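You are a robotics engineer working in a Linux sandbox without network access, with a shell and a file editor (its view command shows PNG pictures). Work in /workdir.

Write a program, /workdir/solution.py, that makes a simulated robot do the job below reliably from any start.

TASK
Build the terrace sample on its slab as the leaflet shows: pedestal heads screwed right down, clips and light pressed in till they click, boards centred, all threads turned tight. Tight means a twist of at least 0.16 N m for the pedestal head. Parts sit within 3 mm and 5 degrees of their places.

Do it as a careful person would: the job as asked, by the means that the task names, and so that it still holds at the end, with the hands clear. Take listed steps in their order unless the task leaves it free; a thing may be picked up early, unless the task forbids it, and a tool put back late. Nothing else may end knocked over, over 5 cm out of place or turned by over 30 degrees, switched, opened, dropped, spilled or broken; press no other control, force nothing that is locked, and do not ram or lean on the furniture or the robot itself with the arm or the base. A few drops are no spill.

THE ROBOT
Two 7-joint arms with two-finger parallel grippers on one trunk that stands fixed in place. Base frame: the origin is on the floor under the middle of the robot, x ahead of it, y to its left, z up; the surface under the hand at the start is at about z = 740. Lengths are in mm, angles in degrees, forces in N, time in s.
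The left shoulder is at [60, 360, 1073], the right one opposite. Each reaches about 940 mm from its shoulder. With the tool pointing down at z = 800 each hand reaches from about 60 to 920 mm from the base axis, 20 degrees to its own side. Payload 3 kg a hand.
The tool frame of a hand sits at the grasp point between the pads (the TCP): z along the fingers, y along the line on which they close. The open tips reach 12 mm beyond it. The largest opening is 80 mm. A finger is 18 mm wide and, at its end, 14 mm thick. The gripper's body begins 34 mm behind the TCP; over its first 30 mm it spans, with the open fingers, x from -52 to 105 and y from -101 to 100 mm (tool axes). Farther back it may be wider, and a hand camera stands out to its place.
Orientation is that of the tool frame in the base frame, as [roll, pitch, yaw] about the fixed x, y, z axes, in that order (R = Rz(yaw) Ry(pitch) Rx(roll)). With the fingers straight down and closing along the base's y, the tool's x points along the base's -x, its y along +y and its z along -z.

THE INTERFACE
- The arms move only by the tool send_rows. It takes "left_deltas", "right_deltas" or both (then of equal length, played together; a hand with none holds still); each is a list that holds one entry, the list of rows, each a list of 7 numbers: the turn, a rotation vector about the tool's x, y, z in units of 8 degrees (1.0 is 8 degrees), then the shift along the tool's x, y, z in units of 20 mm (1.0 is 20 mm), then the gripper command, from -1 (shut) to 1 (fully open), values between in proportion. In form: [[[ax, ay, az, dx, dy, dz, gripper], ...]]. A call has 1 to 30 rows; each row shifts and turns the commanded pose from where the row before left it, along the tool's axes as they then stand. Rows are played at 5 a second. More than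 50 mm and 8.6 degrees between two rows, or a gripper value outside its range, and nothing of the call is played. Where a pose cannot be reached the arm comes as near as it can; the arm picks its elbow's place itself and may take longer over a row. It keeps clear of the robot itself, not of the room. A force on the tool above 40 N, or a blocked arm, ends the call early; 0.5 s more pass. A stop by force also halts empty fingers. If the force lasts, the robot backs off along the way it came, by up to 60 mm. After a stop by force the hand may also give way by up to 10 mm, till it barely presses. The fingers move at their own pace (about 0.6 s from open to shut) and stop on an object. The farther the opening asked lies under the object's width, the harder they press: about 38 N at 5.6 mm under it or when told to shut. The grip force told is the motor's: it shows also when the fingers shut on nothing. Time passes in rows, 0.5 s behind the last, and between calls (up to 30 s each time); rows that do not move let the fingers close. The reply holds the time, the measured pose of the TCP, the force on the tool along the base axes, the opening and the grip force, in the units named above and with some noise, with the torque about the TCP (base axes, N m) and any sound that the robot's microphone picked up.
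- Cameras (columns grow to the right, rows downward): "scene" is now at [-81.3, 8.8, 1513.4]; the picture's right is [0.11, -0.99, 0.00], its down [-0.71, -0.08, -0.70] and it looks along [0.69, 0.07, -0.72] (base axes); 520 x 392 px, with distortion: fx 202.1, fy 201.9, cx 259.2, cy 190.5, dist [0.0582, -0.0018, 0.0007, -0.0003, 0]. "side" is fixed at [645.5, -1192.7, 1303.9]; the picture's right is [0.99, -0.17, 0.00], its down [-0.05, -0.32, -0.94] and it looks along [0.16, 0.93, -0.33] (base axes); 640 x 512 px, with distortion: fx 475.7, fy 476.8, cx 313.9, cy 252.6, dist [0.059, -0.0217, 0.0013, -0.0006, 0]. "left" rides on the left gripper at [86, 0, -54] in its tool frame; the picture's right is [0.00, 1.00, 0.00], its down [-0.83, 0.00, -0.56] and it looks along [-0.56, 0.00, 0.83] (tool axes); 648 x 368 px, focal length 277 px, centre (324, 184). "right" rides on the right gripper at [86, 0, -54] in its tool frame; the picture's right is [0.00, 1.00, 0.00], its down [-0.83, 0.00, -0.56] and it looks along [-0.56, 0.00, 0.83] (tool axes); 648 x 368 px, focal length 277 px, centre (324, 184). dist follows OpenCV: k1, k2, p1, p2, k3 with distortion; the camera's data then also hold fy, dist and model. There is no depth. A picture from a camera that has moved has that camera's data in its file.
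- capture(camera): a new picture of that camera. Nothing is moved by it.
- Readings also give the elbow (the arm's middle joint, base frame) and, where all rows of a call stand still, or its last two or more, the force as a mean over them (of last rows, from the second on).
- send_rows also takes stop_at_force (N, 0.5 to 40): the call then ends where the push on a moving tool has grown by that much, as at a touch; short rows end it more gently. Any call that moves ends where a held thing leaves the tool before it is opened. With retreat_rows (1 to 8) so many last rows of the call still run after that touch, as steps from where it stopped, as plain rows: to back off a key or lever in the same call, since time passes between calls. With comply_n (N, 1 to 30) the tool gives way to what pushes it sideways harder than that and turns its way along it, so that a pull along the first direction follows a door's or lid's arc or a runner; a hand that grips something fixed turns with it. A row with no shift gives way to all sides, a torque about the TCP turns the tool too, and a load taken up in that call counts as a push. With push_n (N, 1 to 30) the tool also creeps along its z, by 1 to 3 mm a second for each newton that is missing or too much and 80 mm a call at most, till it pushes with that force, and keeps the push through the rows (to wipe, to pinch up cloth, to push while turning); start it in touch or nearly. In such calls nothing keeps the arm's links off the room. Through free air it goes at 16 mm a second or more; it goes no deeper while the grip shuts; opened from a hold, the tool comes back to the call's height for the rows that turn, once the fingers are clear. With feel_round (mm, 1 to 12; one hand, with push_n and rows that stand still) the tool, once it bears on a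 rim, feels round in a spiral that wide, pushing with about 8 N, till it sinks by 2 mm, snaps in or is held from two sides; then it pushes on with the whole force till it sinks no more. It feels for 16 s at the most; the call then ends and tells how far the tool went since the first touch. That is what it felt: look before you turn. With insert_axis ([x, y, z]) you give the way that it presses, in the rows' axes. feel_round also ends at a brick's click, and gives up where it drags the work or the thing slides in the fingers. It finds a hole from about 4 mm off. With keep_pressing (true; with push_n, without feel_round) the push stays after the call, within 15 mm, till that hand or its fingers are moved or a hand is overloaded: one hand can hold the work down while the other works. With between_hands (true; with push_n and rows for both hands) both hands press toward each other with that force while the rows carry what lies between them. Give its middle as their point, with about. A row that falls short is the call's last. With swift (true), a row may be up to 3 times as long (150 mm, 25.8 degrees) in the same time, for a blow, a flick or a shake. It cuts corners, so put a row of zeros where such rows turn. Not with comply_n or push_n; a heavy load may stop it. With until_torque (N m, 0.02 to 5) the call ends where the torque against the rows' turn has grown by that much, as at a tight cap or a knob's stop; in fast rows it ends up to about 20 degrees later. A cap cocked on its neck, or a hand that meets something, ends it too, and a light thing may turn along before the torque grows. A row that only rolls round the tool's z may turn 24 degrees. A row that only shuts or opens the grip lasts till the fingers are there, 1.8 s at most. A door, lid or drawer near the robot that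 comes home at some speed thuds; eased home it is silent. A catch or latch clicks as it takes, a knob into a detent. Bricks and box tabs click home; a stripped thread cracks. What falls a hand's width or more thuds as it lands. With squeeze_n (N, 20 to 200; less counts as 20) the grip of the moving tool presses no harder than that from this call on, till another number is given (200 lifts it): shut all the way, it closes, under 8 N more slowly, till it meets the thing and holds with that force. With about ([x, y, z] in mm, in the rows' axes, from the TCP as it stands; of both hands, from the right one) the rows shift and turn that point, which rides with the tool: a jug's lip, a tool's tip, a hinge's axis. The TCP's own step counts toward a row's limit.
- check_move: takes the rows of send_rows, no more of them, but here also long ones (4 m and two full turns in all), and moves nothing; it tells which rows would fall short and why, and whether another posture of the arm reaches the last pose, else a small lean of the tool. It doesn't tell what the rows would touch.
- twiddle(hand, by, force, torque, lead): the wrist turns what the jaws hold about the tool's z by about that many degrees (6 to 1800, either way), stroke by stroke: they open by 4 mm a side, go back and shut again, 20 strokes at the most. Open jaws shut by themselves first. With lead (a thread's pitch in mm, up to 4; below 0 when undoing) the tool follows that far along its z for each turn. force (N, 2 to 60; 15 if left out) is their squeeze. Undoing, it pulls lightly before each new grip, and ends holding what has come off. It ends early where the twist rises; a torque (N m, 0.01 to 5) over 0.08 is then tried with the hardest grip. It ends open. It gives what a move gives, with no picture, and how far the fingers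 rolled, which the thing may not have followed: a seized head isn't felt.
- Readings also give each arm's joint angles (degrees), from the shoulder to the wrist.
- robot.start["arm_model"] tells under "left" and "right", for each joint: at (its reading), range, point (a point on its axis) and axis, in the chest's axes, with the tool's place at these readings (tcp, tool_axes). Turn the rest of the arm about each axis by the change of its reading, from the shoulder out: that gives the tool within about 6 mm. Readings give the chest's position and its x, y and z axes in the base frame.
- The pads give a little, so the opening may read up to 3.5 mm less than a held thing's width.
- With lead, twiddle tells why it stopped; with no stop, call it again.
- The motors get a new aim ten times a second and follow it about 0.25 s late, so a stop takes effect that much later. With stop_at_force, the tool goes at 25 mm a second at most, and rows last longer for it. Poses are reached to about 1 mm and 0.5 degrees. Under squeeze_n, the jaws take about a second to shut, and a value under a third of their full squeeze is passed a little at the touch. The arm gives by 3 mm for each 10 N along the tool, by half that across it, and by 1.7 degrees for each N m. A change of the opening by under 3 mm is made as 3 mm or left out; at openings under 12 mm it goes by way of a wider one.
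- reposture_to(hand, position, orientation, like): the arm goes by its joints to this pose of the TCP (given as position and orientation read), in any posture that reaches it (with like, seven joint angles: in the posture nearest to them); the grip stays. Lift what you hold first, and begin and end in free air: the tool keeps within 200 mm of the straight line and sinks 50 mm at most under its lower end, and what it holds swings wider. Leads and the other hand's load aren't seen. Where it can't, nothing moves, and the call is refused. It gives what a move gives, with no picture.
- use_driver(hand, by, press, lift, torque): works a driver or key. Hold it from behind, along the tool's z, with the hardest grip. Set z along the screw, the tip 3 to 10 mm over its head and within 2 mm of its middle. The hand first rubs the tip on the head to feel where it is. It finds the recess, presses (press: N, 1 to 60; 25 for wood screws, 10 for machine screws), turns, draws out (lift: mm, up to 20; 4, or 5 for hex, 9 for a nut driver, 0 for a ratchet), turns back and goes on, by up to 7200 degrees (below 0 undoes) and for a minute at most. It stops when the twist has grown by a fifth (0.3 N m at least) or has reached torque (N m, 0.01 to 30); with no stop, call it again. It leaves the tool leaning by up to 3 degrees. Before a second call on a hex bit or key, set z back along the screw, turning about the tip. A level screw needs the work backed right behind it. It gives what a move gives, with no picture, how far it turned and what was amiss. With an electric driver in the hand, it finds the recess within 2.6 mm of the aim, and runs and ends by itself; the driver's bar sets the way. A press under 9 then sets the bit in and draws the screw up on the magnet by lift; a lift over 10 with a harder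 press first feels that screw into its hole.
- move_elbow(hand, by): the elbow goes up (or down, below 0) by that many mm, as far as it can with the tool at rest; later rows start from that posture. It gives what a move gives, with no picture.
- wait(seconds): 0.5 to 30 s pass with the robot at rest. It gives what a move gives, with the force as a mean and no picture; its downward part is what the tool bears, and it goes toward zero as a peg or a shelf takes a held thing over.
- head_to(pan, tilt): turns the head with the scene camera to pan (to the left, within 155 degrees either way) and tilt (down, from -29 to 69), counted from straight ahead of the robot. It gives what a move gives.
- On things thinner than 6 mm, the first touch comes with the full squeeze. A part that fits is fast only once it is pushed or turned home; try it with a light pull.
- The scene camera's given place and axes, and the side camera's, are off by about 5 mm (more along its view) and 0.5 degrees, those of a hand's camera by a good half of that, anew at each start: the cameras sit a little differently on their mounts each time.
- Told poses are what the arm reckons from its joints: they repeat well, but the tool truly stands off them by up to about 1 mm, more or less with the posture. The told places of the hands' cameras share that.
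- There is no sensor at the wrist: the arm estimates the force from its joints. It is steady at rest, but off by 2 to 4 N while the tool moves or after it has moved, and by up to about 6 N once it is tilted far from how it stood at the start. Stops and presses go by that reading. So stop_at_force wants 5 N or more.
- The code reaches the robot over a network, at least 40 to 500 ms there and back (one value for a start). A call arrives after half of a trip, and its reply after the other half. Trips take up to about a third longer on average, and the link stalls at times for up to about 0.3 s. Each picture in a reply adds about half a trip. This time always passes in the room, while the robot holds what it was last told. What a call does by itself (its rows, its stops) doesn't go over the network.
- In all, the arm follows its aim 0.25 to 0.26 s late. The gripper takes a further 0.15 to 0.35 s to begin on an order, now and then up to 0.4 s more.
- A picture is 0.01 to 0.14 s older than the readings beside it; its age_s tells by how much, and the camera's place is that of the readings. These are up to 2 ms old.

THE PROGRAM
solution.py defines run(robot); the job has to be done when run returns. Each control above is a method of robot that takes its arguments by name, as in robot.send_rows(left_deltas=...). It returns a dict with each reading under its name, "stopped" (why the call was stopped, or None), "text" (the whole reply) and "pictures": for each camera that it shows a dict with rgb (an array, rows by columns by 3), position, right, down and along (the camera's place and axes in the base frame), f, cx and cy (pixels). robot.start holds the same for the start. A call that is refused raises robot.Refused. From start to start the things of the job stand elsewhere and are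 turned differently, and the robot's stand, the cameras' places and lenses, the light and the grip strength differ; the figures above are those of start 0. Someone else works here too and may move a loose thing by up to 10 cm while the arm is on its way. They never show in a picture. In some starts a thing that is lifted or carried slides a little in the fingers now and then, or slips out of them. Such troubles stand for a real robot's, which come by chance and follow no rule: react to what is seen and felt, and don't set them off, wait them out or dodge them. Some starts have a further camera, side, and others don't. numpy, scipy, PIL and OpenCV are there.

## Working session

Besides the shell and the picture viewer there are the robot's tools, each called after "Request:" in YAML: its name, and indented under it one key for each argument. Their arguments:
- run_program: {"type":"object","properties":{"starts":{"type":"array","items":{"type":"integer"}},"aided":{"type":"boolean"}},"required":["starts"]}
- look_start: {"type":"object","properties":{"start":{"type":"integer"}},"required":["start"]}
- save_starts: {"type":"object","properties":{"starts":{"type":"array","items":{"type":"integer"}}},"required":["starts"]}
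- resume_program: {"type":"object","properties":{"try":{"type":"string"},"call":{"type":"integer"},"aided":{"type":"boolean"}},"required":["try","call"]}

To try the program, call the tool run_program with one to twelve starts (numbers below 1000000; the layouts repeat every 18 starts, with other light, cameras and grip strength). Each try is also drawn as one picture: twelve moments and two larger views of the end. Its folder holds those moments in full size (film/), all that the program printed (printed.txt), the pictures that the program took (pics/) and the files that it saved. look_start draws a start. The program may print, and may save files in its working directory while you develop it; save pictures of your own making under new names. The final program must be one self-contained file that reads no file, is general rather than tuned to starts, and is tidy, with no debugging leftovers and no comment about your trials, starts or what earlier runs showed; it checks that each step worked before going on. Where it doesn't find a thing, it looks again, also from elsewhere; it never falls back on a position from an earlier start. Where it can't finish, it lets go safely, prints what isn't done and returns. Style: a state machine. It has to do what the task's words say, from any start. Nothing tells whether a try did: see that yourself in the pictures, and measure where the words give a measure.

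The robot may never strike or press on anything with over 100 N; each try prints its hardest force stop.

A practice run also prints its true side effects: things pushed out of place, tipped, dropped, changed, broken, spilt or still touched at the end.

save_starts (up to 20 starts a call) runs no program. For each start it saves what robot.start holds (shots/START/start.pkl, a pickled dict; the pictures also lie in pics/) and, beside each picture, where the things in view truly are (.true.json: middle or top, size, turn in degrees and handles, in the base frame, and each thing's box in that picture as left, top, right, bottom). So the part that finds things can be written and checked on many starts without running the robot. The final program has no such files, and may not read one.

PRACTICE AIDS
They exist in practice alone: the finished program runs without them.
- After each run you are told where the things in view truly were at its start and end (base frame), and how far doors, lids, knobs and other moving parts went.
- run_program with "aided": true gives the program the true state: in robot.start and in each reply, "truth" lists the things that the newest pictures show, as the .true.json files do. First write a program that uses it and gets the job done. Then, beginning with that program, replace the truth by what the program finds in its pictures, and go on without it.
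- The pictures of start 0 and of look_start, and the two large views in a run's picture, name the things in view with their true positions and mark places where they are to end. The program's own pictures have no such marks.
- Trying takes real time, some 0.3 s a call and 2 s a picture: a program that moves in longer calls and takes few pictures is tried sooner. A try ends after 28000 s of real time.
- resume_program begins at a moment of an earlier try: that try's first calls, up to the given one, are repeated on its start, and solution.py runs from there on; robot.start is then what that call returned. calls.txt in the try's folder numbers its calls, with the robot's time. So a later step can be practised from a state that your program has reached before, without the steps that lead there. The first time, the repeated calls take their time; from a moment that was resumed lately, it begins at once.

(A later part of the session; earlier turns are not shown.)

```bash
cd /workdir && cat dev/p2_parts.py
```

```text
# ---------------------------------------------------------------- shapes (own frame: z up from the underside, x lengthwise)

@dataclass(frozen=True, eq=False)
class Solid:
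    """A convex piece, as points on its skin. Its outline is sought by its colour; with none it only hides things."""
    points: np.ndarray
    colour: str = None
    mark: bool = False      # its top face serves to spot the part

    @cached_property
    def top(self):
        return self.points[:, 2].max()


def lathe(colour, *profile, at=(0, 0), mark=False):
    """A round piece from (radius, height) pairs."""
    angles = np.linspace(0, 2 * np.pi, 40, endpoint=False)
    radius, top = profile[-1]
    rings = [np.column_stack([at[0] + r * np.cos(angles), at[1] + r * np.sin(angles), np.full(40, z)])
             for r, z in (*profile, (radius / 2, top))]
    return Solid(np.vstack(rings), colour, mark)


def block(colour, xs, ys, zs, mark=False):
    grids = [np.linspace(low, high, math.ceil(abs(high - low) / 6) + 1) for low, high in (xs, ys)]
    return Solid(np.stack(np.meshgrid(*grids, zs), -1).reshape(-1, 3), colour, mark)


@dataclass(frozen=True)
class Hold:
    """A way to hold a part: the fingertips' height over its underside, the tool's lean, and how little it is liked."""
    height: float
    roll: float = 0.0
    pitch: float = 0.0
    cost: float = 0.0
    depth: float = 5.0      # how far the fingers reach past the part's upright axis

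    @property
    def axes(self):
        return turn("x", self.roll) @ turn("y", self.pitch) @ DOWN

    def tool(self, opening):
        corners = [(x, y * (opening / 2 + FINGER), TIP) for x in (-9, 9) for y in (-1, 1)]
        lowest = (np.array(corners) @ self.axes.T)[:, 2].min()
        return pose((*((self.depth - TIP) * self.axes[:2, 2]), self.height - lowest), self.axes)


class CrossHold(Hold):
    """A hold for a round part that has fallen over. Its height is where the fingers cross the part's axis."""

    def tool(self, opening):
        return pose(self.height * UP + (self.depth - TIP) * self.axes[:, 2], self.axes)


class StemHold(Hold):
    """A hold by the stem of a part that stands upside down, from which the other hand takes it over."""

    def tool(self, opening):
        return spin("x", 180) @ super().tool(opening)


def leaning(height, *pitches):
    return [Hold(height, 0, side * pitch, pitch) for pitch in pitches for side in ((1, -1) if pitch else (1,))]


def crosswise(height, depth, *pitches, rolls=(0,)):
    return [CrossHold(height, roll, side * pitch, pitch / 2 + abs(roll), depth)
            for pitch in pitches for roll in rolls for side in (1, -1)]


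@dataclass(frozen=True, eq=False)
class Kind:
    name: str
    solids: list
    period: float           # the turn that maps it onto itself; 0 if it is round
    width: float = 0.0      # between the jaws
    opening: float = 0.0    # of the jaws as they come down round it
    holds: list = ()
    entry: float = 0.0      # how far over its place it first meets what guides it
    rest: float = 0.0       # how far over its place it may come to rest by itself
    drop: float = 0.0       # from how high it may be let go where the fingers can't follow it down
    stem: float = 0.0       # the width of its stem, if it has one that is pressed home till it clicks
    view: float = 155.0     # from how far it is best seen
    proof: float = 0.5      # the share of its outline that a picture has to show for it to count as seen
    spare_holds: list = ()  # further holds, for when it has fallen over
    tilts: tuple = ()       # at which it can then be laid down to be taken anew
    fallen_solids: list = ()    # what it is then sought by, if not by its usual colours

    @cached_property
    def as_fallen(self):
        return replace(self, solids=self.fallen_solids, view=200, proof=0.66) if self.fallen_solids else self

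    @cached_property
    def skin(self):
        return np.vstack([solid.points for solid in self.solids])

    @cached_property
    def size(self):
        """Half its length, half its width, and its height."""
        return self.skin.max(0)

    @property
    def colours(self):
        return list(dict.fromkeys(solid.colour for solid in self.solids if solid.mark))

    @property
    def turns(self):
        return np.arange(0, 360, self.period or 15)


FINGER = 14.5       # a fingertip's thickness
TIP = 12.0          # how far the tips reach beyond the TCP
TABLE_Z = 740.0
TABLE_X = (500.0, 950.0)    # the part of the table that the hands can work on
SLAB_TOP, HOLDER_TOP = 15.0, 12.0
STUDS = [(88, 80), (88, -80), (-88, 80), (-88, -80)]
BOARD_SOLID = Solid(np.vstack([block(None, (-120, 120), (-width, width), zs).points
                               for width, zs in ((29, (0, 19.8)), (28, (20.8,)))]), "wood", mark=True)
STEM_HOLDS = [StemHold(1.2, 0, pitch, 60 + abs(pitch), 3) for pitch in (0, 15, -15)]

SLAB = Kind("slab", period=360, solids=[
    block(None, (-135, 135), (-135, 135), (0, SLAB_TOP)),
    block("green", (-128.5, -111.5), (-32.5, 32.5), (SLAB_TOP + 0.1,), mark=True),
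    *(lathe("dark", (38, 15), (38, 19), at=at, mark=True) for at in STUDS),
    *(lathe("dark", (20.5, 19), (20.5, 37.5), at=at) for at in STUDS),
    *(lathe("yellow", (14, 38), (14, 51), (12, 53), at=at) for at in STUDS)])
HOLDER = Kind("holder", period=180, solids=[block("tan", (-101, 101), (-42.5, 42.5), (0, HOLDER_TOP), mark=True)])
HEAD = Kind("head", period=0, width=50, opening=62, holds=leaning(12, 0, 12, 24), entry=16, rest=12, proof=0.62, solids=[
    lathe("dark", (20.5, 0), (20.5, 19.5)),
    lathe("dark", (25.8, 19.5), (25.8, 25.3), (24.8, 26.3), mark=True),
    lathe("dark", (4, 26.3), (4, 49), (1.5, 53))],
    spare_holds=crosswise(23, 5, 36, 48, 75, 105), tilts=(75,))
PAD = Kind("pad", period=0, width=39, opening=54, holds=leaning(2, 0, 10, 20), entry=27, rest=9, proof=0.75, solids=[
    lathe("red", (20.8, 0), (20.8, 8), mark=True)],
    spare_holds=crosswise(6, 5, 45))
JOIST = Kind("joist", period=180, width=36, opening=46, entry=19, rest=5, view=260, proof=0.62, solids=[
    block(None, (-102, 102), (-18, 18), (0, 24)),
    *(block("strip", (-101, 101), (11 * side, 16 * side), (24.1,), mark=True) for side in (-1, 1)),
    *(lathe("edge", (4.7, 24.1), at=(x, 0)) for x in (-88, -66, 0, 66, 88))],
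    # Leaning across the joist gains reach and keeps the gripper's body off the leaflet behind it.
    holds=[Hold(10, cost=45)] + [Hold(height, side * roll, pitch, roll + abs(pitch))
                                 for roll, height in ((14, 2.2), (18, 1.2)) for side in (1, -1) for pitch in (0, 12, -12)])
CLIP = Kind("clip", period=0, width=17, opening=30, holds=leaning(2, 0, 12, 24), entry=8, rest=2, stem=8, proof=0.8,
            solids=[lathe("blue", (2, -8), (4, -6), (4, -0.5)),
                    lathe("blue", (8.9, 0), (8.9, 10), (7, 12), mark=True)],
            spare_holds=(crosswise(5.5, 1.5, 50) + crosswise(5, 5, 90) + STEM_HOLDS
                         + crosswise(3, 4, 70, 90, 110, rolls=(-60, -30, 30, 60, 90))),
            tilts=(90,))
BOARD = Kind("board", period=180, width=57.6, opening=63.5, entry=12, drop=9.5, view=260, solids=[BOARD_SOLID],
             holds=[Hold(8), Hold(13, cost=3), Hold(8, 0, 12, 15), Hold(8, 0, -12, 15)])
DRILLED = replace(BOARD, name="drilled board", solids=[BOARD_SOLID, lathe("edge", (8.5, 20.9))])
BORE = Kind("bore", period=0, solids=DRILLED.solids[1:])
LIGHT = Kind("light", period=0, width=30.5, opening=45, holds=leaning(2, 0, 12, 24), entry=12, rest=2, stem=16,
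             solids=[lathe(None, (8, -8), (8, -0.5)),
                     lathe(None, (16.5, 0), (16.5, 8)),
                     lathe("steel", (16.5, 8), (14, 10.7)),
                     lathe("lens", (12.15, 10.8), mark=True)],
             spare_holds=crosswise(7, 5, 45) + crosswise(4, 5, 70) + STEM_HOLDS, tilts=(55,),
             # Steel stands out against wood only, and the lens may face down.
             fallen_solids=[lathe("black", (6.5, -8), (8, -6), (8, -0.5), mark=True),
                            lathe("edge", (16.5, 0)),
                            lathe(None, (16.5, 0), (16.5, 8), (14, 10.7)),
                            lathe("lens", (12.15, 10.8), mark=True)])
TOUCH_POINT = Kind("touch point", period=0, solids=[], holds=leaning(2, 0, 15, 25, 35, 45))
BOARDS = (BOARD, DRILLED)
LOOSE_KINDS = (HOLDER, HEAD, PAD, JOIST, BOARD, DRILLED, CLIP, LIGHT)
FINGER_BOXES = slice(8)     # the fingers among the gripper's boxes


def gripper_boxes(opening):
    """The gripper in its tool frame, as (x, y, z) ranges; the fingers come first."""
    inner = opening / 2
    fingers = [((-10, 10), sorted((side * (inner + near), side * (inner + far))), zs) for side in (-1, 1)
               for near, far, zs in ((0, FINGER, (-5, TIP)), (3, 17.5, (-9, -5)), (4, 21, (-14, -9)), (7, 27, (-34, -14)))]
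    body = [((-24, 24), (-102, 102), (-64, -34)), ((-34, 34), (-102, 102), (-120, -64)),
            ((-52, -22), (-17, 17), (-80, -42)), ((22, 108), (-10, 10), (-120, -62)), ((76, 108), (-16, 16), (-76, -41))]
    wrist = ((-50, 50), (-50, 50), (-260, -120))
    return np.array([*fingers, *body, wrist], float)


class Part:
    """A thing in the room. Its pose is kept relative to what bears it (the slab, a hand), if anything does."""

    def __init__(self, kind, place):
        self.kind, self.bearer, self.local = kind, None, place
        self.misses = []        # the holds with which it couldn't be taken or placed
        self.bumps = []         # where the fingertips met something beside it

    @property
    def pose(self):
        return self.local if self.bearer is None else self.bearer.pose @ self.local

    @pose.setter
    def pose(self, place):
        self.local = place if self.bearer is None else inverse(self.bearer.pose) @ place

    @property
    def at(self):
        return self.pose[:3, 3]

    def pass_to(self, bearer):
        place = self.pose
        self.bearer = bearer
        self.pose = place

    @property
    def skin(self):
        return apply(self.pose, self.kind.skin)

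    @property
    def middle(self):
        return apply(self.pose, (0, 0, self.kind.size[2] / 2))

    @property
    def fallen(self):
        return tilt(self.pose) > 2.5

    def covers(self, points, margin=0.0):
        """Which of the points lie straight over or under the part, if it is upright."""
        x, y = abs(apply(inverse(self.pose), points)[..., :2]).T
        length, width = self.kind.size[:2] + margin
        return (x < length) & (y < width) if self.kind.period else np.hypot(x, y) < length


@dataclass(eq=False)
class Seat:
    """A place of the sample, given relative to the slab or to the part in another seat."""
    kind: Kind
    local: np.ndarray
    on: "Seat" = None
    part: Part = None


def leaflet_steps():
    """The sample's seats in the leaflet's order. The middle board comes last, as its neighbours hinder the fingers."""
    heads = [Seat(HEAD, flat(x, y, 37.7)) for x, y in STUDS]
    pads = [Seat(PAD, shift(z=26.1), head) for head in heads]
    joists = [Seat(JOIST, flat(0, y, 71.7)) for y in (80, -80)]
    clips = [Seat(CLIP, shift(x, 0, 24), joist) for joist in joists for x in (66, 0, -66)]
    boards = [Seat(kind, flat(x, 0, 95.7, 90)) for kind, x in ((BOARD, 66), (BOARD, -66), (DRILLED, 0))]
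    return heads + pads + joists + clips + boards + [Seat(LIGHT, shift(z=20.8), boards[-1])]
```

```bash
cd /workdir && cat dev/p4_arms.py dev/p5_world.py
```

```text
# ---------------------------------------------------------------- arms

WRIST_BEHIND, WRIST_ASIDE = 207.0, 88.0     # the wrist's centre, from the TCP
WRIST_REACH = 713.0                         # how far from the shoulder that centre can be
WRIST_SWING = 145.0                         # how far the last joint may turn either way from the middle of its range
STEEPEST = 52.0                             # how far the tool may lean
WOUND_UP = 65.0                             # how far the upper arm may be turned about itself
TOUCH = 7.0                                 # N: the force at which a guarded move ends


class Trouble(Exception):
    """Something didn't go as the present step needs it to. The weight tells as how many setbacks it counts."""

    def __init__(self, text, weight=1):
        super().__init__(text)
        self.weight = weight


class Link:
    """The robot, with its newest readings."""

    def __init__(self, robot):
        self.robot, self.reading = robot, robot.start
        self.snaps = 0      # how many clicks were heard

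    def call(self, control, **arguments):
        try:
            self.reading = getattr(self.robot, control)(**arguments)
        except self.robot.Refused as refusal:
            raise Trouble(f"{control} was refused: {refusal}")

    def send(self, **arguments):
        self.call("send_rows", **arguments)
        self.snaps += any(line.startswith("heard") and ("snap" in line or "click" in line)
                          for line in self.reading["text"].splitlines())
        return self.reading["stopped"]


class Arm:
    """One arm with its gripper and camera. `aim` is the pose last commanded, `pose` the one measured."""

    def __init__(self, link, side):
        self.link, self.side = link, side
        start = link.reading
        self.sign = 1 if side == "left" else -1
        self.shoulder = np.add(start["chest position"], start["arm_model"][side]["point"][0])
        self.aim, self.opening = self.pose, self.width
        self.camera_seat = inverse(self.pose) @ Shot(start["pictures"][side]).told
        self.mount = np.eye(4)      # the camera's true place relative to its told one
        self.load = None
        self.free_force = np.zeros(3)       # the force read before the last approach

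    def read(self, name):
        return np.array(self.link.reading[f"{self.side}_{name}"], float)

    @property
    def pose(self):
        return pose(self.read("position"), Rotation.from_euler("xyz", self.read("orientation"), degrees=True).as_matrix())

    @property
    def width(self):
        return float(self.read("width"))

    @property
    def holds_load(self):
        return self.load is not None and self.width > (self.load.kind.stem or self.load.kind.width) / 2

    def bearing(self, point):
        return heading(np.asarray(point)[:2] - self.shoulder[:2])

    def middle_yaw(self, point):
        """The tool's yaw at which the last joint stands in the middle of its range."""
        return self.bearing(point) - 45 * self.sign

    def angles(self, tool):
        """The tool's yaw, counted so that the last joint can follow it, and its lean as a rotation vector."""
        axis = np.cross(-UP, tool[:3, 2])
        lean = unit(axis) * math.degrees(math.atan2(norm(axis), -tool[2, 2]))
        yaw = heading(twist([0, 0, 0, *-lean])[:3, :3] @ tool[:3, 1]) - 90
        middle = self.middle_yaw(tool[:3, 3])
        return middle + wrap(yaw - middle), lean

    def swing(self, tool):
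        return self.angles(tool)[0] - self.middle_yaw(tool[:3, 3])

    def spare_reach(self, tool):
        """By how many mm the pose lies within the arm's reach."""
        if abs(self.swing(tool)) > WRIST_SWING:
            return -math.inf
        x, y, z = apply(inverse(tool), self.shoulder)
        return WRIST_REACH - math.hypot(math.hypot(x, y) - WRIST_ASIDE, z + WRIST_BEHIND)

    def line(self, start, goal, step):
        """Poses along the straight way between two poses, a row apart."""
        (yaw, lean), (goal_yaw, goal_lean) = self.angles(start), self.angles(goal)
        way = goal[:3, 3] - start[:3, 3]
        rows = max(1, math.ceil(max(norm(way) / step, (abs(goal_yaw - yaw) + norm(goal_lean - lean)) / 8.4)))
        return [twist([*(start[:3, 3] + t * way), *(lean + t * (goal_lean - lean))])
                @ pose(axes=turn("z", yaw + t * (goal_yaw - yaw)) @ DOWN) for t in np.arange(1, rows + 1) / rows]

    def rows(self, poses):
        """The rows that lead through these poses; the aim moves on to the last."""
        rows = []
        for goal in poses:
            step = inverse(self.aim) @ goal
            rows.append([*rotation_vector(step[:3, :3]) / 8, *step[:3, 3] / 20, min(1.0, self.opening / 40 - 1)])
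            self.aim = goal
        return [np.round(rows, 6).tolist()]

    def play(self, poses, **options):
        """Go through the poses. Tells whether the force or torque named in the options ended the move."""
        for first in range(0, len(poses), 30):
            way = unit((poses[-1] - [self.aim, *poses][-2])[:3, 3])
            stopped = self.link.send(**{f"{self.side}_deltas": self.rows(poses[first:first + 30])}, **options)
            if stopped and "row's line" in stopped:
                self.aim = pose(way * (way @ (self.pose - self.aim)[:3, 3])) @ self.aim
            elif stopped or "out of reach" in self.link.reading["text"]:
                self.aim = self.pose
            if self.load and not self.holds_load:
                raise Trouble(f"the {self.load.kind.name} left the fingers")
            if stopped and "asked" in stopped:
                return True
            if stopped:
                raise Trouble(f"the {self.side} arm was stopped: {stopped}", weight=4 if "limit" in stopped else 1)
        return False

    def move(self, *goals, step=45.0, rest=0, **options):
        """Go straight from goal to goal, with a pause at each corner."""
        poses = [self.aim]
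        for goal in goals:
            if not np.allclose(goal, poses[-1], atol=0.02):
                poses += self.line(poses[-1], goal, step) + [goal]
        return self.play(poses[1:-1] + [goals[-1]] * rest, **options)

    def approach(self, near, goal, step):
        """Go to near, and feel on to the goal, less what the hand lags sideways. Tells whether it met something."""
        for _ in range(3):
            self.move(near, step=25, rest=1)
            lag = (near - self.pose)[:3, 3]
            if norm(lag) < 2.5 and norm(rotation_vector((inverse(self.pose) @ near)[:3, :3])) < 1.2:
                break
            self.aim = self.pose
        else:
            raise Trouble(f"the {self.side} hand doesn't get to its place")
        self.free_force = self.read("force")
        way = unit((goal - near)[:3, 3])
        aside = pose(0.8 * (lag - way * (lag @ way)))
        return self.play(self.line(aside @ near, aside @ goal, step), stop_at_force=TOUCH)

    def wriggle(self):
        """Lead the load round in a small circle, turning it to and fro, so that it slips off a rim that it stands on."""
        load, aim = self.aim @ self.load.local, shift(z=-1) @ self.aim
        angles = np.radians(np.arange(0, 450, 45))
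        self.play([load @ flat(1.5 * math.cos(angle), 1.5 * math.sin(angle), 0, 1.2 * math.cos(angle)) @ inverse(load) @ aim
                   for angle in angles] + [aim])

    def roll(self, degrees, advance=0.0, **options):
        """Turn about the tool's z, and advance along it meanwhile."""
        rows = max(1, math.ceil(abs(degrees) / 22.5))
        return self.play([self.aim @ pose((0, 0, share * advance), turn("z", share * degrees))
                          for share in np.arange(1, rows + 1) / rows], **options)

    def unwind(self):
        """Take the plain posture, with the elbow on top. Where that is refused, the arm stays as it is."""
        plain = [-self.sign * self.bearing(self.aim[:3, 3]), 0, 0, 135, 0, 45, float(self.read("joint angles")[6])]
        with suppress(Trouble):
            self.link.call("move_elbow", hand=self.side, by=100)
        with suppress(Trouble):
            self.link.call("reposture_to", hand=self.side, position=self.read("position").tolist(),
                           orientation=self.read("orientation").tolist(), like=plain)
        self.aim = self.pose

    def grip(self, opening, squeeze=200):
        self.opening = opening
        self.play([self.aim], squeeze_n=squeeze)

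    def shoot(self, picture=None):
        shot = Shot(picture or self.link.robot.capture(camera=self.side)["pictures"][self.side], self.mount)
        fingers = [block(None, xs, ys, -zs) for xs, ys, zs in gripper_boxes(self.width)[FINGER_BOXES]]
        shot.fingers = [(fingers, shot.told @ inverse(self.camera_seat) @ pose(axes=DOWN))]
        return shot

    def view(self, point, distance, axes):
        """The pose from which the camera looks at a point, leaning outward as far as the reach asks for, or None."""
        outward = turn("z", self.bearing(point)) @ (0, -1, 0)
        for lean in range(0, 40, 5):
            leaning_axes = turn(outward, lean) @ axes
            tool = pose(point - leaning_axes @ (CAMERA + distance * SIGHT), leaning_axes)
            if self.spare_reach(tool) > 0:
                return tool
        return None

    def facing(self, point, yaw=0.0, lean=0.0):
        """Tool axes with the camera on the shoulder's side of the point (or turned by yaw), leaning outward."""
        return turn("z", self.bearing(point)) @ turn("y", -lean) @ turn("z", yaw) @ DOWN


# ---------------------------------------------------------------- what is where

class World:
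    """The slab, the parts seen so far and the room between them."""

    def __init__(self):
        self.slab = self.slab_home = None
        self.parts = []
        self.table = TABLE_Z

    def loose(self, *kinds):
        return [part for part in self.parts if part.kind in kinds and part.bearer is None]

    @property
    def mounted(self):
        return [part for part in self.parts if part.bearer is self.slab]

    def obstacles(self, *but):
        """Points on all things that are not in a hand."""
        return np.vstack([np.zeros((0, 3))] + [part.skin for part in self.parts
                                               if part not in but and not isinstance(part.bearer, Arm)])

    def room(self, tool, opening, obstacles):
        """The least distance between the gripper and anything that it could meet on its way down to that pose."""
        boxes = gripper_boxes(opening)
        lowest = lowest_point(tool, opening)
        if lowest < self.table + 0.9 or self.meets_leaflet(tool, boxes):
            return -math.inf
        near = obstacles[(obstacles[:, 2] > lowest - 0.9) & (np.hypot(*(obstacles - tool[:3, 3])[:, :2].T) < 240)]
        points = apply(inverse(tool), near)[:, None]
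        outside = np.maximum(boxes[..., 0] - points, points - boxes[..., 1])
        return float((np.linalg.norm(np.maximum(outside, 0), axis=2) + np.minimum(outside.max(2), 0)).min(initial=100))

    def meets_leaflet(self, tool, boxes):
        """Whether the gripper is in the space of the leaflet, which leans back behind the place where the slab stood."""
        if self.slab_home is None:
            return False
        corners = apply(tool, [corner for box in boxes[FINGER_BOXES.stop:] for corner in itertools.product(*box)])
        x, y, z = (corners - self.slab_home[:3, 3]).T
        return bool(((x > 165 + 0.58 * z) & (abs(y) < 225)).any())

    def ceiling(self, start, goal):
        """The height of the tallest thing that a hand passes between two points."""
        points, way = self.obstacles(), (goal - start)[:2]
        along = np.clip((points - start)[:, :2] @ way / max(way @ way, 1e-6), 0, 1)
        near = np.linalg.norm((points - start)[:, :2] - along[:, None] * way, axis=1) < 140
        return points[near, 2].max(initial=self.table + HEAD.size[2])

    def track(self, shot):
        """Bring the slab's pose up to date, if possible without the boards, which slide. Tells if it was seen."""
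        riders = [part for part in self.mounted if part.kind not in (*BOARDS, LIGHT)]
        self.slab.pose = shift(z=self.table - self.slab.at[2]) @ self.slab.pose
        result = fit([shot], self.slab, self.parts, (4, 4, 0.6, 0, 0, 1.2), 8, riders)
        if not result.good and any(part.kind in BOARDS and isinstance(part.bearer, Arm) for part in self.parts):
            result = fit([shot], self.slab, self.parts, (4, 2, 0.6, 0, 0, 1.2), 8, self.mounted)    # little else shows
        if not result.good:
            for place in spot(shot, SLAB, self.table)[:2]:
                before, self.slab.pose = self.slab.pose, place
                result = fit([shot], self.slab, self.parts, (6, 6, 0.6, 0, 0, 2), 10, riders)
                self.slab.pose = before
                if result.good and result.count > 60:
                    break
            else:
                return False
        self.slab.pose = result.pose
        return True

    def refit(self, shot, part, reach=8):
        """Fit a part that lies flat. A joist's holes repeat, so it is tried at several places along its length."""
        slack = (5, 5, 0.2, 0, 0, 2.5 if part.kind.period else 0)
        tries = [Part(part.kind, part.pose @ shift(x)) for x in ((0, -7, 7, -14, 14) if part.kind is JOIST else (0,))]
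        others = [other for other in self.parts if other is not part]
        return max((fit([shot], trial, others, slack, reach) for trial in tries), key=lambda result: result.score)

    def refine(self, shot, part):
        """Take up the play that a mounted joist or board has on its guides."""
        if part.kind.period:
            riders = [other for other in self.mounted if other.kind.stem and part.kind in (JOIST, DRILLED)
                      and abs(other.at[2] - part.at[2] - part.kind.size[2]) < 3 and part.covers(other.at)]
            result = fit([shot], part, self.parts, (0.7 if part.kind is JOIST else 2, 0.7, 0, 0, 0, 0.4), 5, riders)
            if result.good:
                change = result.pose @ inverse(part.pose)
                for member in (part, *riders):
                    member.pose = change @ member.pose

    def find_over(self, shot, part, place):
        """Fit a part at its place, or else as far over it as it may have come to rest."""
        others = [other for other in self.parts if other is not part]
        slack = (5 if part.kind in BOARDS else 2, 2, 0.4, 0, 0, 1.5 if part.kind.period else 0)
        results = []
        for rise in np.arange(0, part.kind.entry + 1, 3):
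            results.append(fit([shot], Part(part.kind, shift(z=rise) @ place), others, slack, 10))
            if results[-1].good and norm(misplacement(part.kind, shift(z=rise) @ place, results[-1].pose)) < 2.2:
                return results[-1]
        return max(results, key=lambda result: result.score)

    def fit_in_hand(self, shot, part):
        """Where a held part is: as it was grasped, unless the picture shows that it has slid or rolled in the fingers."""
        others = [other for other in self.parts if other is not part]
        rolls, slack = [0], (0.7, 0.4, 1.2, 0.3, 0.5, 0)
        if part.kind is JOIST:
            roll = rotation_vector((part.local @ pose(axes=DOWN))[:3, :3])[0]
            rolls, slack = [0, 0.4 * roll, 0.8 * roll], (1.5, 1.5, 2, 5, 2, 0.7)
        elif part.kind.period:
            slack = (0.5, 0.5, 1.5, 1, 2, 0.5)
        best = None
        for slide in (0, 3, 6, 9, 12):
            for roll in rolls:
                place = shift(z=-slide) @ part.pose @ shift(z=17) @ spin("x", roll) @ shift(z=-17)
                result = fit([shot], Part(part.kind, place), others, slack, 14)
                if best is None or result.share > best.share + 0.03:
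                    best = result
            if best.share > 0.8:
                break
        return best.pose if best.share > 0.45 else part.pose

    def review(self, shot, parts):
        """Bring loose parts up to date from a picture, and forget those that should show in it but don't."""
        for part in (part for part in parts if not part.fallen):
            result = self.refit(shot, part)
            if result.good:
                part.pose = result.pose
            elif result.expected >= 20 and result.share < 0.35:
                self.parts.remove(part)

    def board_kind(self, shot, board):
        return DRILLED if fit([shot], Part(BORE, board.pose), [], (2, 2, 0, 0, 0, 0), 3).share > 0.6 else BOARD

    def runs_through(self, shot, board):
        """Whether a picture from too close to show a board's ends has wood all along the board."""
        lines = [[(x, y, BOARD.size[2]) for x in range(-110, 111, 2) if abs(x) > 12] for y in (-14, 0, 14)]
        return (1 - shot.sample(shot.mask("wood"), apply(board.pose, lines), outside=1).max(0)).sum() <= 5

    def shows_groove(self, shot, board):
        """Whether a held board is upside down: the groove along its underside is darker than the wood beside it."""
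        ys = np.arange(-24, 25)
        grid = [[(x, y, BOARD.size[2]) for y in ys] for x in range(-70, 71, 4) if abs(x) > 12]
        light = shot.sample(shot.rgb.mean(2), apply(board.pose, grid), outside=0)
        across = light[light.all(1)].sum(0)
        return across[abs(ys) <= 8].mean() < 0.93 * across[abs(ys) >= 12].mean()

    def settle(self, shot, kind, place):
        """Where a thing spotted on the table truly is, if the line of sight meets the slab or the holder first."""
        top = place[:3, 3] + UP * max(solid.top for solid in kind.solids if solid.mark)
        ray = shot.camera[:3, 3] - top
        for base in self.loose(SLAB, HOLDER):
            raised = place[:3, 3] + ray / ray[2] * (SLAB_TOP if base.kind is SLAB else HOLDER_TOP)
            if base.covers(raised):
                return pose(raised, place[:3, :3])
        return place

    def scan(self, shot, *kinds):
        """Add the upright parts of these kinds that a picture shows."""
        for kind in dict.fromkeys(BOARD if kind is DRILLED else kind for kind in kinds):
            trials = [Part(kind, self.settle(shot, kind, place)) for place in spot(shot, kind, self.table)]
            results = [self.refit(shot, trial, 10 if kind is BOARD else 7) for trial in trials]
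            for result in sorted((result for result in results if result.convincing), key=lambda result: -result.score):
                part, points = Part(kind, result.pose), self.obstacles()
                taken = part.covers(points[points[:, 2] > part.at[2] + 3], -3).any()
                if not taken and not (kind.stem and part.at[2] < self.table + 5):
                    part.kind = self.board_kind(shot, part) if kind is BOARD else kind
                    self.parts.append(part)

    def fit_freely(self, shots, kind, place):
        return fit(shots, Part(kind, place), self.parts, (4, 4, 4, 8, 8, 3 if kind.period else 0), 7)

    def guesses(self, shots, part, reach):
        """How a part that isn't among the known ones may lie, near where it is thought to be; the best fit first."""
        kind, results = part.kind.as_fallen, []
        for colour in kind.colours if len(shots) > 1 else ():
            maps = [evidence(shot, colour, self.parts, self.table) for shot in shots]
            places = guess_poses(shots, maps, kind, colour, np.append(part.middle[:2], self.table), reach)
            results += [self.fit_freely(shots, kind, place) for place in places[:20 if kind.period else 60]]
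        guesses = [Part(part.kind, result.pose) for result in sorted(results, key=Fit.support, reverse=True)]
        return [guess for guess in guesses if guess.skin[:, 2].min() > self.table - 4]

    def stray(self, shots, part):
        """The pose of such a part from close pictures, or None if it isn't there."""
        kind, guesses = part.kind.as_fallen, self.guesses(shots, part, 70)
        if not guesses:
            return None
        shifts = (0, -7, 7, -14, 14, -22, 22) if kind.period else (0,)
        result = max((self.fit_freely(shots, kind, guesses[0].pose @ shift(x)) for x in shifts), key=Fit.support)
        if not result.convincing:
            return None
        x, _, z, at = result.pose[:3].T
        if tilt(result.pose) < 10:
            level = fit(shots, Part(kind, flat(*at, heading(x))), self.parts, (4, 4, 4, 0, 0, 3 if kind.period else 0), 7)
            if level.score > result.score - 0.15:
                return level.pose
        return result.pose if kind.period else pose(at, turn("z", heading(z)) @ turn("y", tilt(result.pose)))


def slid_toward(kind, place, actual):
    """A board's place, slid along its clips toward where the board is: that much is set right later by a push."""
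    return place @ shift(np.clip((inverse(place) @ actual)[0, 3], -45, 45)) if kind in BOARDS else place


def misplacement(kind, place, actual):
    """How far a part is off its place, in that place's axes."""
    return (inverse(slid_toward(kind, place, actual)) @ actual)[:3, 3]


def lowest_point(tool, opening, boxes=slice(None)):
    return float(((gripper_boxes(opening)[boxes] * tool[2, :3, None]).min(2).sum(1)).min() + tool[2, 3])


@dataclass
class Plan:
    """Who takes which part how, and where it goes: to its seat, or to a resting place on the way."""
    cost: float
    arm: Arm
    part: Part
    hold: Hold
    turn: float
    resting_place: np.ndarray = None
    setbacks: int = 0       # how often it went wrong with the part in the hand
    fast: bool = False      # the part was felt to get tight or heard to click

    @property
    def tool(self):
        return self.part.pose @ spin("z", self.turn) @ self.hold.tool(self.part.kind.opening)

    @property
    def by_stem(self):
        return self.hold in STEM_HOLDS

    def room(self, world, aside=0.0):
        return world.room(self.tool @ shift(y=aside), self.part.kind.opening, world.obstacles(self.part))

    def centred_tool(self, world):
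        """The tool's pose for the grasp, shifted so that a finger in a narrow gap has like room on both sides."""
        spare = (self.part.kind.opening - self.part.kind.width) / 2
        aside = max((0, 0.8, -0.8, 1.6, -1.6), key=lambda aside: min(self.room(world, aside), spare - abs(aside)))
        return self.tool @ shift(y=aside)


def best_turn(world, arm, kind, place, tool_on_part, obstacles, placing=False, leeway=0.0):
    """Of the turns that leave a part at that place as it is, the one that suits the hand: (cost, turn, rise).

    The rise is how far over its place the part has to be let go, as the fingers can't follow it down.
    """
    options = [(math.inf, 0.0, 0.0)]
    under = -lowest_point(tool_on_part, kind.opening, FINGER_BOXES)
    rises = {0, kind.drop, (under + 1.2) * (under > 0.5)} if placing else {0}
    floor = apply(place, kind.skin)[:, 2].min() + 0.7 - leeway / 2 if tilt(place) > 2.5 else -math.inf
    for angle in kind.turns:
        for rise in rises:
            tool = shift(z=rise) @ place @ spin("z", angle) @ tool_on_part
            if tilt(tool) < 180 - STEEPEST - leeway or lowest_point(tool, kind.opening, FINGER_BOXES) < floor:
                continue
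            spare, swing = arm.spare_reach(tool), arm.swing(tool)
            if spare < -leeway or abs(swing) > WRIST_SWING - 12 + leeway:
                continue
            room = world.room(tool, kind.opening, obstacles)
            if room > -1 - leeway / 2:
                cost = 3 * max(0, 8 - room) + 0.5 * max(0, 15 - spare) + 0.04 * abs(swing - 25 * arm.sign) + rise
                options.append((cost, angle, rise))
    return min(options)


def best_plan(world, arms, parts, goal):
    """The cheapest way to bring one of the parts to the goal with one hand, or None."""
    plans = []
    for part in parts:
        kind, obstacles = part.kind, world.obstacles(part)
        for arm in arms:
            for hold in sorted([*kind.holds, *kind.spare_holds * part.fallen], key=lambda hold: hold.cost):
                if plans and hold.cost > min(plan.cost for plan in plans):
                    break
                tool = hold.tool(kind.opening)
                taking, angle, _ = best_turn(world, arm, kind, part.pose, tool, np.vstack([obstacles, *part.bumps]))
                if taking < math.inf:
                    placing = 0 if hold in STEM_HOLDS else best_turn(world, arm, kind, goal, tool, obstacles, True)[0]
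                    penalty = 15 * (len(part.misses) + part.misses.count(hold))
                    if placing < math.inf:
                        plans.append(Plan(hold.cost + taking + placing + penalty, arm, part, hold, angle))
    return min(plans, key=lambda plan: plan.cost, default=None)
```

```bash
cd /workdir && ls runs | tail -30; sed -n 305,325p runs/058_start274/calls.txt | cut -c1-400; cat runs/058_start274/printed.txt; ls runs/058_start274 runs/058_start274/film
```

```text
047_start260
047_start263
048_start263
049_start263
050_start260
051_start260
052_start254
052_start256
052_start257
052_start261
053_start257
054_start257
055_start257
056_start257
057_start257
058_start265
058_start266
058_start267
058_start268
058_start269
058_start270
058_start271
058_start272
058_start273
058_start274
058_start275
058_start276
059_start271
059_start274
059_start275
305 533.1 s capture
306 535.6 s send_rows
307 539.6 s send_rows
308 539.7 s capture
309 543.7 s send_rows
310 546.9 s send_rows
311 550.7 s send_rows
312 551.8 s send_rows
313 558.4 s send_rows
314 558.5 s capture
315 563.4 s send_rows
316 563.5 s capture
317 567.5 s send_rows
318 570.5 s send_rows
319 575.5 s send_rows
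320 576.6 s send_rows
321 583.2 s send_rows
322 583.3 s capture
323 587.3 s send_rows
324 587.4 s capture
325 591.8 s send_rows
FIND_FALLEN: no joist is to be seen
FIND_FALLEN: no joist is to be seen
FIND_FALLEN: no joist is to be seen
Not done: joist, clip, clip, clip, clip, clip, clip, board, board, drilled board, light
runs/058_start274:
calls.txt
film
film.png
pics
printed.txt
solution.py

runs/058_start274/film:
00_0s.png
01_53s.png
02_103s.png
03_153s.png
04_242s.png
05_376s.png
06_583s.png
07_768s.png
08_953s.png
09_1117s.png
10_1379s.png
11_1671s.png
```

```bash
cd /workdir && for r in $(ls -d runs/*/ ); do if [ -f $r/log2.txt ] && grep -q " DRAG " $r/log2.txt; then echo $r; grep " DRAG " $r/log2.txt | grep -A2 "stopped in row" | cut -c1-190 | head -9; fi; done 2>/dev/null | tail -90
```

```text
  272 DRAG t516.0 r n13 [693.5, -337.7, 760.1] [-179.8, 0.7, -165.2] F[8.6, 1.1, 14.1] Tz-0.02 w0.0 
  273 DRAG t517.1 r n3 [687.3, -338.3, 781.4] [-179.9, 0.0, -165.1] F[0.2, -1.1, 0.3] Tz-0.22 w0.0 
runs/019_start9/
runs/021_start9/
  623 DRAG t1201.2 r n12 [736.8, -77.4, 787.2] [179.9, 25.1, -104.9] F[0.6, 0.6, -1.0] Tz0.04 w0.0 ['stopped in row 11 (right hand): the force on the tool changed by as much as was asked; th
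  624 DRAG t1204.4 r n13 [704.8, -91.7, 780.1] [-179.9, 25.2, -104.9] F[1.4, -1.7, 1.6] Tz0.21 w0.0 
  625 DRAG t1205.6 r n3 [703.8, -90.6, 808.4] [-180.0, 25.2, -104.9] F[1.2, -0.2, -1.8] Tz0.05 w0.0 
--
  647 DRAG t1270.4 r n12 [732.5, -99.1, 769.7] [-179.8, -0.3, -105.0] F[2.7, -0.7, -0.5] Tz-0.02 w0.0 ['stopped in row 10 (right hand): the force on the tool changed by as much as was asked;
  648 DRAG t1273.6 r n13 [703.3, -111.4, 771.9] [-179.1, 0.1, -105.0] F[1.9, -2.4, 19.5] Tz0.01 w0.0 
  649 DRAG t1274.7 r n3 [699.9, -111.1, 790.3] [-179.8, -0.2, -104.9] F[1.3, 1.2, -2.1] Tz-0.04 w0.0 
runs/022_start108/
  303 DRAG t549.6 r n12 [918.7, -246.8, 779.2] [-180.0, -34.9, -0.2] F[0.2, -0.5, 1.5] Tz0.14 w0.0 ['stopped in row 11 (right hand): the force on the tool changed by as much as was asked; th
  304 DRAG t551.9 r n9 [901.3, -249.3, 778.9] [-179.9, -35.5, -0.4] F[3.1, -2.1, 11.4] Tz0.01 w0.0 
  305 DRAG t553.1 r n3 [898.6, -249.0, 800.0] [180.0, -34.9, -0.2] F[0.7, 0.0, 0.3] Tz-0.04 w0.0 
runs/022_start112/
  295 DRAG t561.5 r n12 [932.2, -216.1, 778.0] [180.0, -45.1, 0.1] F[-1.0, 1.4, 0.1] Tz-0.25 w0.0 ['stopped in row 12 (right hand): the force on the tool changed by as much as was asked; the
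  296 DRAG t564.7 r n13 [901.3, -221.2, 778.1] [-179.9, -45.4, 0.0] F[2.4, 1.6, 12.1] Tz-0.41 w0.0 
  297 DRAG t565.9 r n3 [898.3, -221.9, 799.0] [179.9, -44.7, 0.2] F[-0.5, 0.4, -0.6] Tz-0.2 w0.0 
--
  314 DRAG t602.5 r n12 [931.3, -215.6, 778.1] [-179.5, -45.0, -0.4] F[-1.0, 0.7, 1.4] Tz-0.02 w0.0 ['stopped in row 12 (right hand): the force on the tool changed by as much as was asked; t
  315 DRAG t605.7 r n13 [899.8, -220.3, 778.2] [-179.6, -45.7, -0.3] F[0.9, 0.1, 12.6] Tz-0.43 w0.0 
  316 DRAG t606.9 r n3 [897.8, -221.7, 798.7] [-179.5, -45.0, -0.4] F[-1.5, 2.2, -1.1] Tz-0.32 w0.0 
--
  333 DRAG t651.8 r n12 [920.9, -217.0, 778.3] [-179.9, -34.5, -0.2] F[-2.0, 0.8, 2.7] Tz-0.1 w0.0 ['stopped in row 12 (right hand): the force on the tool changed by as much as was asked; th
runs/022_start113/
  285 DRAG t552.9 l n12 [937.5, 367.7, 779.1] [180.0, 34.9, 179.9] F[0.6, 0.1, 1.8] Tz0.12 w0.0 ['stopped in row 12 (left hand): the force on the tool changed by as much as was asked; the co
  286 DRAG t556.2 l n13 [905.4, 368.2, 779.2] [179.9, 35.7, 179.9] F[4.8, -0.1, 11.9] Tz0.07 w0.0 
  287 DRAG t557.4 l n3 [902.6, 367.9, 800.0] [180.0, 34.9, 179.9] F[1.5, -1.4, 1.3] Tz-0.14 w0.0 
runs/026_start120/
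  332 DRAG t632.8 r n12 [902.8, -221.9, 778.9] [-180.0, 25.2, -165.0] F[-1.1, -0.6, 0.5] Tz0.1 w0.0 ['stopped in row 11 (right hand): the force on the tool changed by as much as was asked; t
  333 DRAG t635.4 r n10 [885.6, -224.4, 778.7] [-180.0, 25.9, -165.0] F[3.6, 0.4, 8.9] Tz0.02 w0.0 
  334 DRAG t636.6 r n3 [882.5, -225.4, 799.7] [-179.9, 25.2, -165.0] F[0.3, -1.2, -3.5] Tz-0.03 w0.0 
runs/026_start123/
  439 DRAG t790.2 l n12 [590.2, 391.6, 773.4] [-179.9, -0.1, 164.9] F[1.4, -1.1, 1.9] Tz0.11 w0.0 ['stopped in row 9 (left hand): the force on the tool changed by as much as was asked; the c
  440 DRAG t792.9 l n10 [575.5, 391.2, 773.4] [179.9, 0.4, 164.9] F[9.3, 0.6, 20.6] Tz-0.01 w0.0 
  441 DRAG t794.1 l n3 [570.5, 391.4, 794.2] [-179.9, -0.1, 164.9] F[1.2, -0.1, 0.5] Tz-0.05 w0.0 
runs/032_start119/
  524 DRAG t896.5 l n12 [670.9, 205.4, 794.2] [180.0, 14.6, 105.1] F[-0.2, 1.9, 2.1] Tz0.09 w0.0 J[16, 37, -2, 112, 31, 28, -88] ['stopped in row 12 (left hand): the force on the tool change
  525 DRAG t899.9 l n13 [640.9, 214.0, 791.6] [179.2, 14.6, 105.0] F[1.3, 1.7, 1.3] Tz-0.11 w0.5 J[14, 33, 0, 119, 33, 24, -91] ['stopped in row 13 (left hand): the force on the tool passed 
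  528 DRAG t908.7 l n25 [644.9, 147.9, 930.8] [179.9, 0.1, -109.5] F[0.0, 2.3, -1.4] Tz-0.06 w0.0 J[51, 26, -34, 110, 19, 50, 78] 
  530 DRAG t912.0 l n13 [608.1, 224.2, 930.3] [-179.9, 0.3, 160.4] F[-0.4, 1.0, 0.4] Tz0.02 w0.0 J[36, 14, -22, 124, 8, 43, -11] 
runs/033_start119/
runs/038_start202/
  309 DRAG t636.6 r n13 [935.6, -215.4, 778.5] [179.8, -45.3, 0.3] F[0.9, 2.6, -1.9] Tz0.08 w0.0 J[7, 84, 2, 42, -34, 12, -143] ['stopped in row 13 (right hand): the force on the tool change
  310 DRAG t640.6 r n16 [892.1, -224.3, 778.2] [180.0, -46.0, 0.1] F[3.0, 1.2, 12.1] Tz0.08 w0.0 J[13, 71, -12, 66, -39, -2, -127] 
  311 DRAG t642.0 r n3 [890.0, -225.6, 798.5] [179.8, -45.3, 0.4] F[0.9, 1.6, 0.4] Tz0.05 w0.0 J[12, 67, -10, 70, -40, -1, -128] 
runs/040_start238/
  343 DRAG t631.8 r n13 [935.4, -215.8, 778.8] [179.9, -45.0, 0.2] F[1.3, 1.8, 3.0] Tz-0.74 w0.0 J[7, 83, 1, 42, -32, 12, -144] ['stopped in row 11 (right hand): the force on the tool change
  344 DRAG t635.6 r n16 [892.6, -225.7, 778.6] [179.9, -45.7, 0.3] F[2.4, 0.2, 14.0] Tz-0.58 w0.0 J[13, 70, -12, 67, -36, -2, -130] 
  345 DRAG t636.8 r n3 [890.3, -226.0, 798.8] [-180.0, -45.0, 0.1] F[1.4, 1.1, 3.0] Tz-0.65 w0.0 J[12, 67, -10, 70, -38, -1, -130] 
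runs/040_start239/
  293 DRAG t555.6 l n13 [939.7, 370.0, 779.4] [-180.0, 35.3, -179.5] F[-0.8, 2.3, -0.1] Tz-0.01 w0.0 J[5, 80, -11, 44, 19, 21, -9] ['stopped in row 12 (left hand): the force on the tool chan
  294 DRAG t559.5 l n16 [897.2, 367.8, 779.3] [-180.0, 36.0, -179.6] F[2.5, -0.2, 11.5] Tz0.07 w0.0 J[6, 68, -7, 69, 21, 8, -15] 
  295 DRAG t560.7 l n3 [894.2, 368.2, 799.3] [180.0, 35.3, -179.5] F[-1.6, 1.7, -2.9] Tz0.04 w0.0 J[6, 64, -7, 72, 21, 9, -14] 
runs/044_start241/
  662 DRAG t1118.3 l n18 [762.9, 250.3, 784.8] [-179.9, 0.0, 90.1] F[0.9, -0.9, 0.7] Tz0.01 w0.0 J[17, 51, -10, 85, 12, 45, -87] ['stopped in row 15 (left hand): the force on the tool change
  663 DRAG t1121.8 l n13 [755.5, 278.9, 782.6] [179.8, 0.3, 90.1] F[-2.3, -0.8, 3.9] Tz-0.12 w0.0 J[15, 50, -10, 89, 12, 42, -90] ['stopped in row 13 (left hand): the force on the tool passe
  666 DRAG t1131.8 l n25 [746.3, 197.9, 920.4] [-179.9, 0.0, -103.5] F[-0.9, 0.3, 0.9] Tz-0.05 w0.0 J[44, 44, -40, 87, 31, 60, 73] 
  668 DRAG t1135.3 l n13 [701.3, 269.8, 919.9] [-179.8, 0.4, 166.4] F[0.5, -0.5, 0.2] Tz-0.06 w0.0 J[33, 30, -28, 104, 18, 50, -17] 
--
  673 DRAG t1148.3 l n17 [746.7, 284.6, 773.8] [179.8, 0.2, 135.0] F[-0.7, 0.1, 2.5] Tz-0.11 w0.0 J[21, 50, -17, 91, 20, 42, -50] ['stopped in row 17 (left hand): the force on the tool chang
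  674 DRAG t1150.9 l n10 [767.1, 281.4, 773.6] [179.9, 0.2, 135.0] F[-6.2, -0.4, 17.3] Tz0.0 w0.0 J[20, 54, -17, 84, 19, 45, -49] 
  675 DRAG t1152.2 l n3 [766.1, 282.4, 794.7] [179.8, 0.2, 135.0] F[-0.2, -0.6, -0.9] Tz-0.14 w0.0 J[20, 51, -17, 86, 18, 46, -49] 
--
runs/051_start260/
runs/052_start256/
  316 DRAG t559.0 r n13 [933.6, -215.5, 778.9] [-179.8, -45.0, 0.1] F[3.1, -3.1, 3.3] Tz0.22 w0.0 J[6, 82, 4, 43, -38, 12, -141] ['stopped in row 10 (right hand): the force on the tool chang
  317 DRAG t562.8 r n16 [892.0, -225.8, 778.6] [-179.8, -45.7, 0.1] F[7.6, -3.7, 12.2] Tz0.08 w0.0 J[11, 70, -10, 66, -44, -1, -124] 
  318 DRAG t564.0 r n3 [889.1, -225.8, 799.8] [-179.8, -44.9, 0.1] F[3.5, -1.6, -0.8] Tz0.05 w0.0 J[10, 66, -8, 70, -45, 0, -125] 
runs/052_start257/
  279 DRAG t531.1 l n13 [936.9, 368.4, 779.5] [179.8, 34.9, -179.9] F[1.5, -1.0, 0.6] Tz0.05 w0.0 J[5, 79, -10, 47, 17, 20, -8] ['stopped in row 10 (left hand): the force on the tool changed
  280 DRAG t535.0 l n16 [894.5, 367.6, 779.4] [179.8, 35.7, -179.9] F[4.2, -0.4, 10.7] Tz0.23 w0.0 J[5, 67, -6, 70, 19, 8, -14] 
  281 DRAG t536.3 l n3 [891.6, 367.7, 799.2] [179.8, 34.9, -179.9] F[0.0, -0.8, 1.2] Tz0.09 w0.0 J[5, 63, -6, 73, 19, 9, -13] 
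runs/054_start257/
  634 DRAG t1232.1 l n12 [676.5, 51.8, 880.8] [-179.9, -0.2, 135.4] F[2.4, -1.1, 0.6] Tz-0.03 w0.0 J[31, 37, -5, 93, 4, 50, -21] ['stopped in row 11 (left hand): the force on the tool change
  635 DRAG t1234.8 l n10 [681.9, 65.0, 879.7] [-179.7, 0.0, 135.3] F[-8.2, -6.5, 14.8] Tz-0.08 w0.0 J[30, 37, -5, 94, 5, 49, -22] ['heard: snap']
  636 DRAG t1236.0 l n3 [684.1, 70.1, 901.9] [-179.9, -0.2, 135.4] F[1.1, 0.5, -0.2] Tz0.12 w0.0 J[30, 35, -6, 94, 4, 52, -22] 
runs/057_start257/
  555 DRAG t1000.8 r n14 [705.2, -94.7, 773.6] [179.7, 24.9, -90.2] F[0.6, -2.7, 0.5] Tz-0.06 w0.0 J[19, 48, 1, 93, 40, 37, -103] ['stopped in row 11 (right hand): the force on the tool chan
  556 DRAG t1003.3 r n9 [701.2, -112.0, 773.2] [-179.6, 25.1, -90.0] F[3.2, 1.1, 13.8] Tz-0.03 w0.0 J[17, 47, 2, 96, 41, 36, -106] 
  557 DRAG t1004.6 r n3 [697.2, -114.0, 794.5] [179.7, 24.9, -90.2] F[-0.8, -2.3, -1.2] Tz-0.09 w0.0 J[17, 44, 1, 98, 40, 37, -104] 
runs/059_start274/
  316 DRAG t556.6 r n13 [932.9, -214.4, 779.0] [179.6, -45.3, 0.7] F[-0.2, 0.2, 2.5] Tz0.29 w0.0 J[6, 82, 4, 44, -38, 11, -141] ['stopped in row 12 (right hand): the force on the tool change
  317 DRAG t560.4 r n16 [889.4, -223.7, 778.6] [180.0, -45.6, 0.6] F[3.2, 1.1, 14.1] Tz0.32 w0.0 J[12, 70, -10, 66, -44, -2, -124] 
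  318 DRAG t561.7 r n3 [887.4, -224.4, 799.6] [179.7, -44.9, 0.7] F[0.2, -0.8, 2.1] Tz-0.08 w0.0 J[11, 66, -8, 70, -45, 0, -125] 
runs/059_start275/
  296 DRAG t575.1 l n13 [935.3, 365.4, 779.5] [-179.9, 35.0, 179.9] F[-1.8, -1.3, -0.8] Tz0.06 w0.0 J[5, 78, -10, 48, 19, 20, -10] ['stopped in row 11 (left hand): the force on the tool chan
  297 DRAG t579.0 l n16 [892.7, 364.5, 779.2] [-179.9, 35.9, 179.9] F[-3.9, -0.2, 13.8] Tz0.1 w0.0 J[5, 67, -6, 71, 21, 7, -16] 
  298 DRAG t580.3 l n3 [889.4, 364.6, 799.6] [-179.9, 35.0, 179.9] F[-2.7, -1.7, -3.7] Tz0.01 w0.0 J[6, 63, -6, 74, 21, 9, -15] 
```

```bash
cd /workdir && cat dev/caps.sh dev/jobload.py; dev/caps.sh 058_start274 1 2 38 39 40 41 42 43; ls runs/058_start274/pics | sed -n 70,100p
```

```text
#!/bin/bash
# caps.sh RUN scale cols n1 n2 ... : montage of the n-th captures
run=$1; sc=$2; cols=$3; shift 3
files=($(ls /workdir/runs/$run/pics/*.png | grep -v /000_ | sort -t/ -k6 -n))
sel=(); for n in "$@"; do sel+=(${files[$((n-1))]}); done
python3 /workdir/dev/mont.py /workdir/tmp/v.png $sc $cols "${sel[@]}"
"""load a saved job: job = load(RUN, CALL, STATE)"""
import glob, pickle, sys, time, io
exec(''.join(open(f).read() for f in sorted(glob.glob('/workdir/dev/p[0-9]_*.py'))) + open('/workdir/dev/w_log.py').read())
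fit = _fit
def load(run, call, state):
    saves = pickle.load(open(f'/workdir/runs/{run}/saves.pkl', 'rb'))
    job = Job.__new__(Job); job.lost = None; job.link = None; load_job(job, saves[call, state])
    job.world.slab_home = job.__dict__.get('slab_home', getattr(job.world, 'slab_home', None)); return job
def why(job, part, goal):
    w = job.world; kind = part.kind
    for arm in job.arms:
        for hold in [*kind.holds, *kind.spare_holds]:
            tool = hold.tool(kind.opening); out = []
            for place, obst in ((part.pose, w.obstacles(part)), (goal, w.obstacles(part))):
                rows = []
                floor = apply(place, kind.skin)[:, 2].min() + 0.7 if tilt(place) > 2.5 else -math.inf
                for a in kind.turns:
                    T = place @ spin('z', a) @ tool
                    if tilt(T) < 180 - STEEPEST: continue
                    ok = [lowest_point(T, kind.opening, FINGER_BOXES) >= floor, arm.spare_reach(T) > 0 and abs(arm.swing(T)) < WRIST_SWING - 12]
                    rows.append((all(ok), round(w.room(T, kind.opening, obst), 1), ok, int(180 - tilt(T))))
                out.append(max(rows, default=None))
            if out[0]: print(arm.side, round(hold.height, 1), hold.pitch, out)
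303_right.png
312_right.json
312_right.png
314_right.json
314_right.png
322_right.json
322_right.png
330_right.json
330_right.png
333_left.json
333_left.png
341_left.json
341_left.png
349_left.json
349_left.png
352_right.json
352_right.png
359_right.json
359_right.png
361_right.json
361_right.png
368_right.json
368_right.png
370_right.json
370_right.png
373_left.json
373_left.png
375_left.json
375_left.png
378_right.json
378_right.png
```

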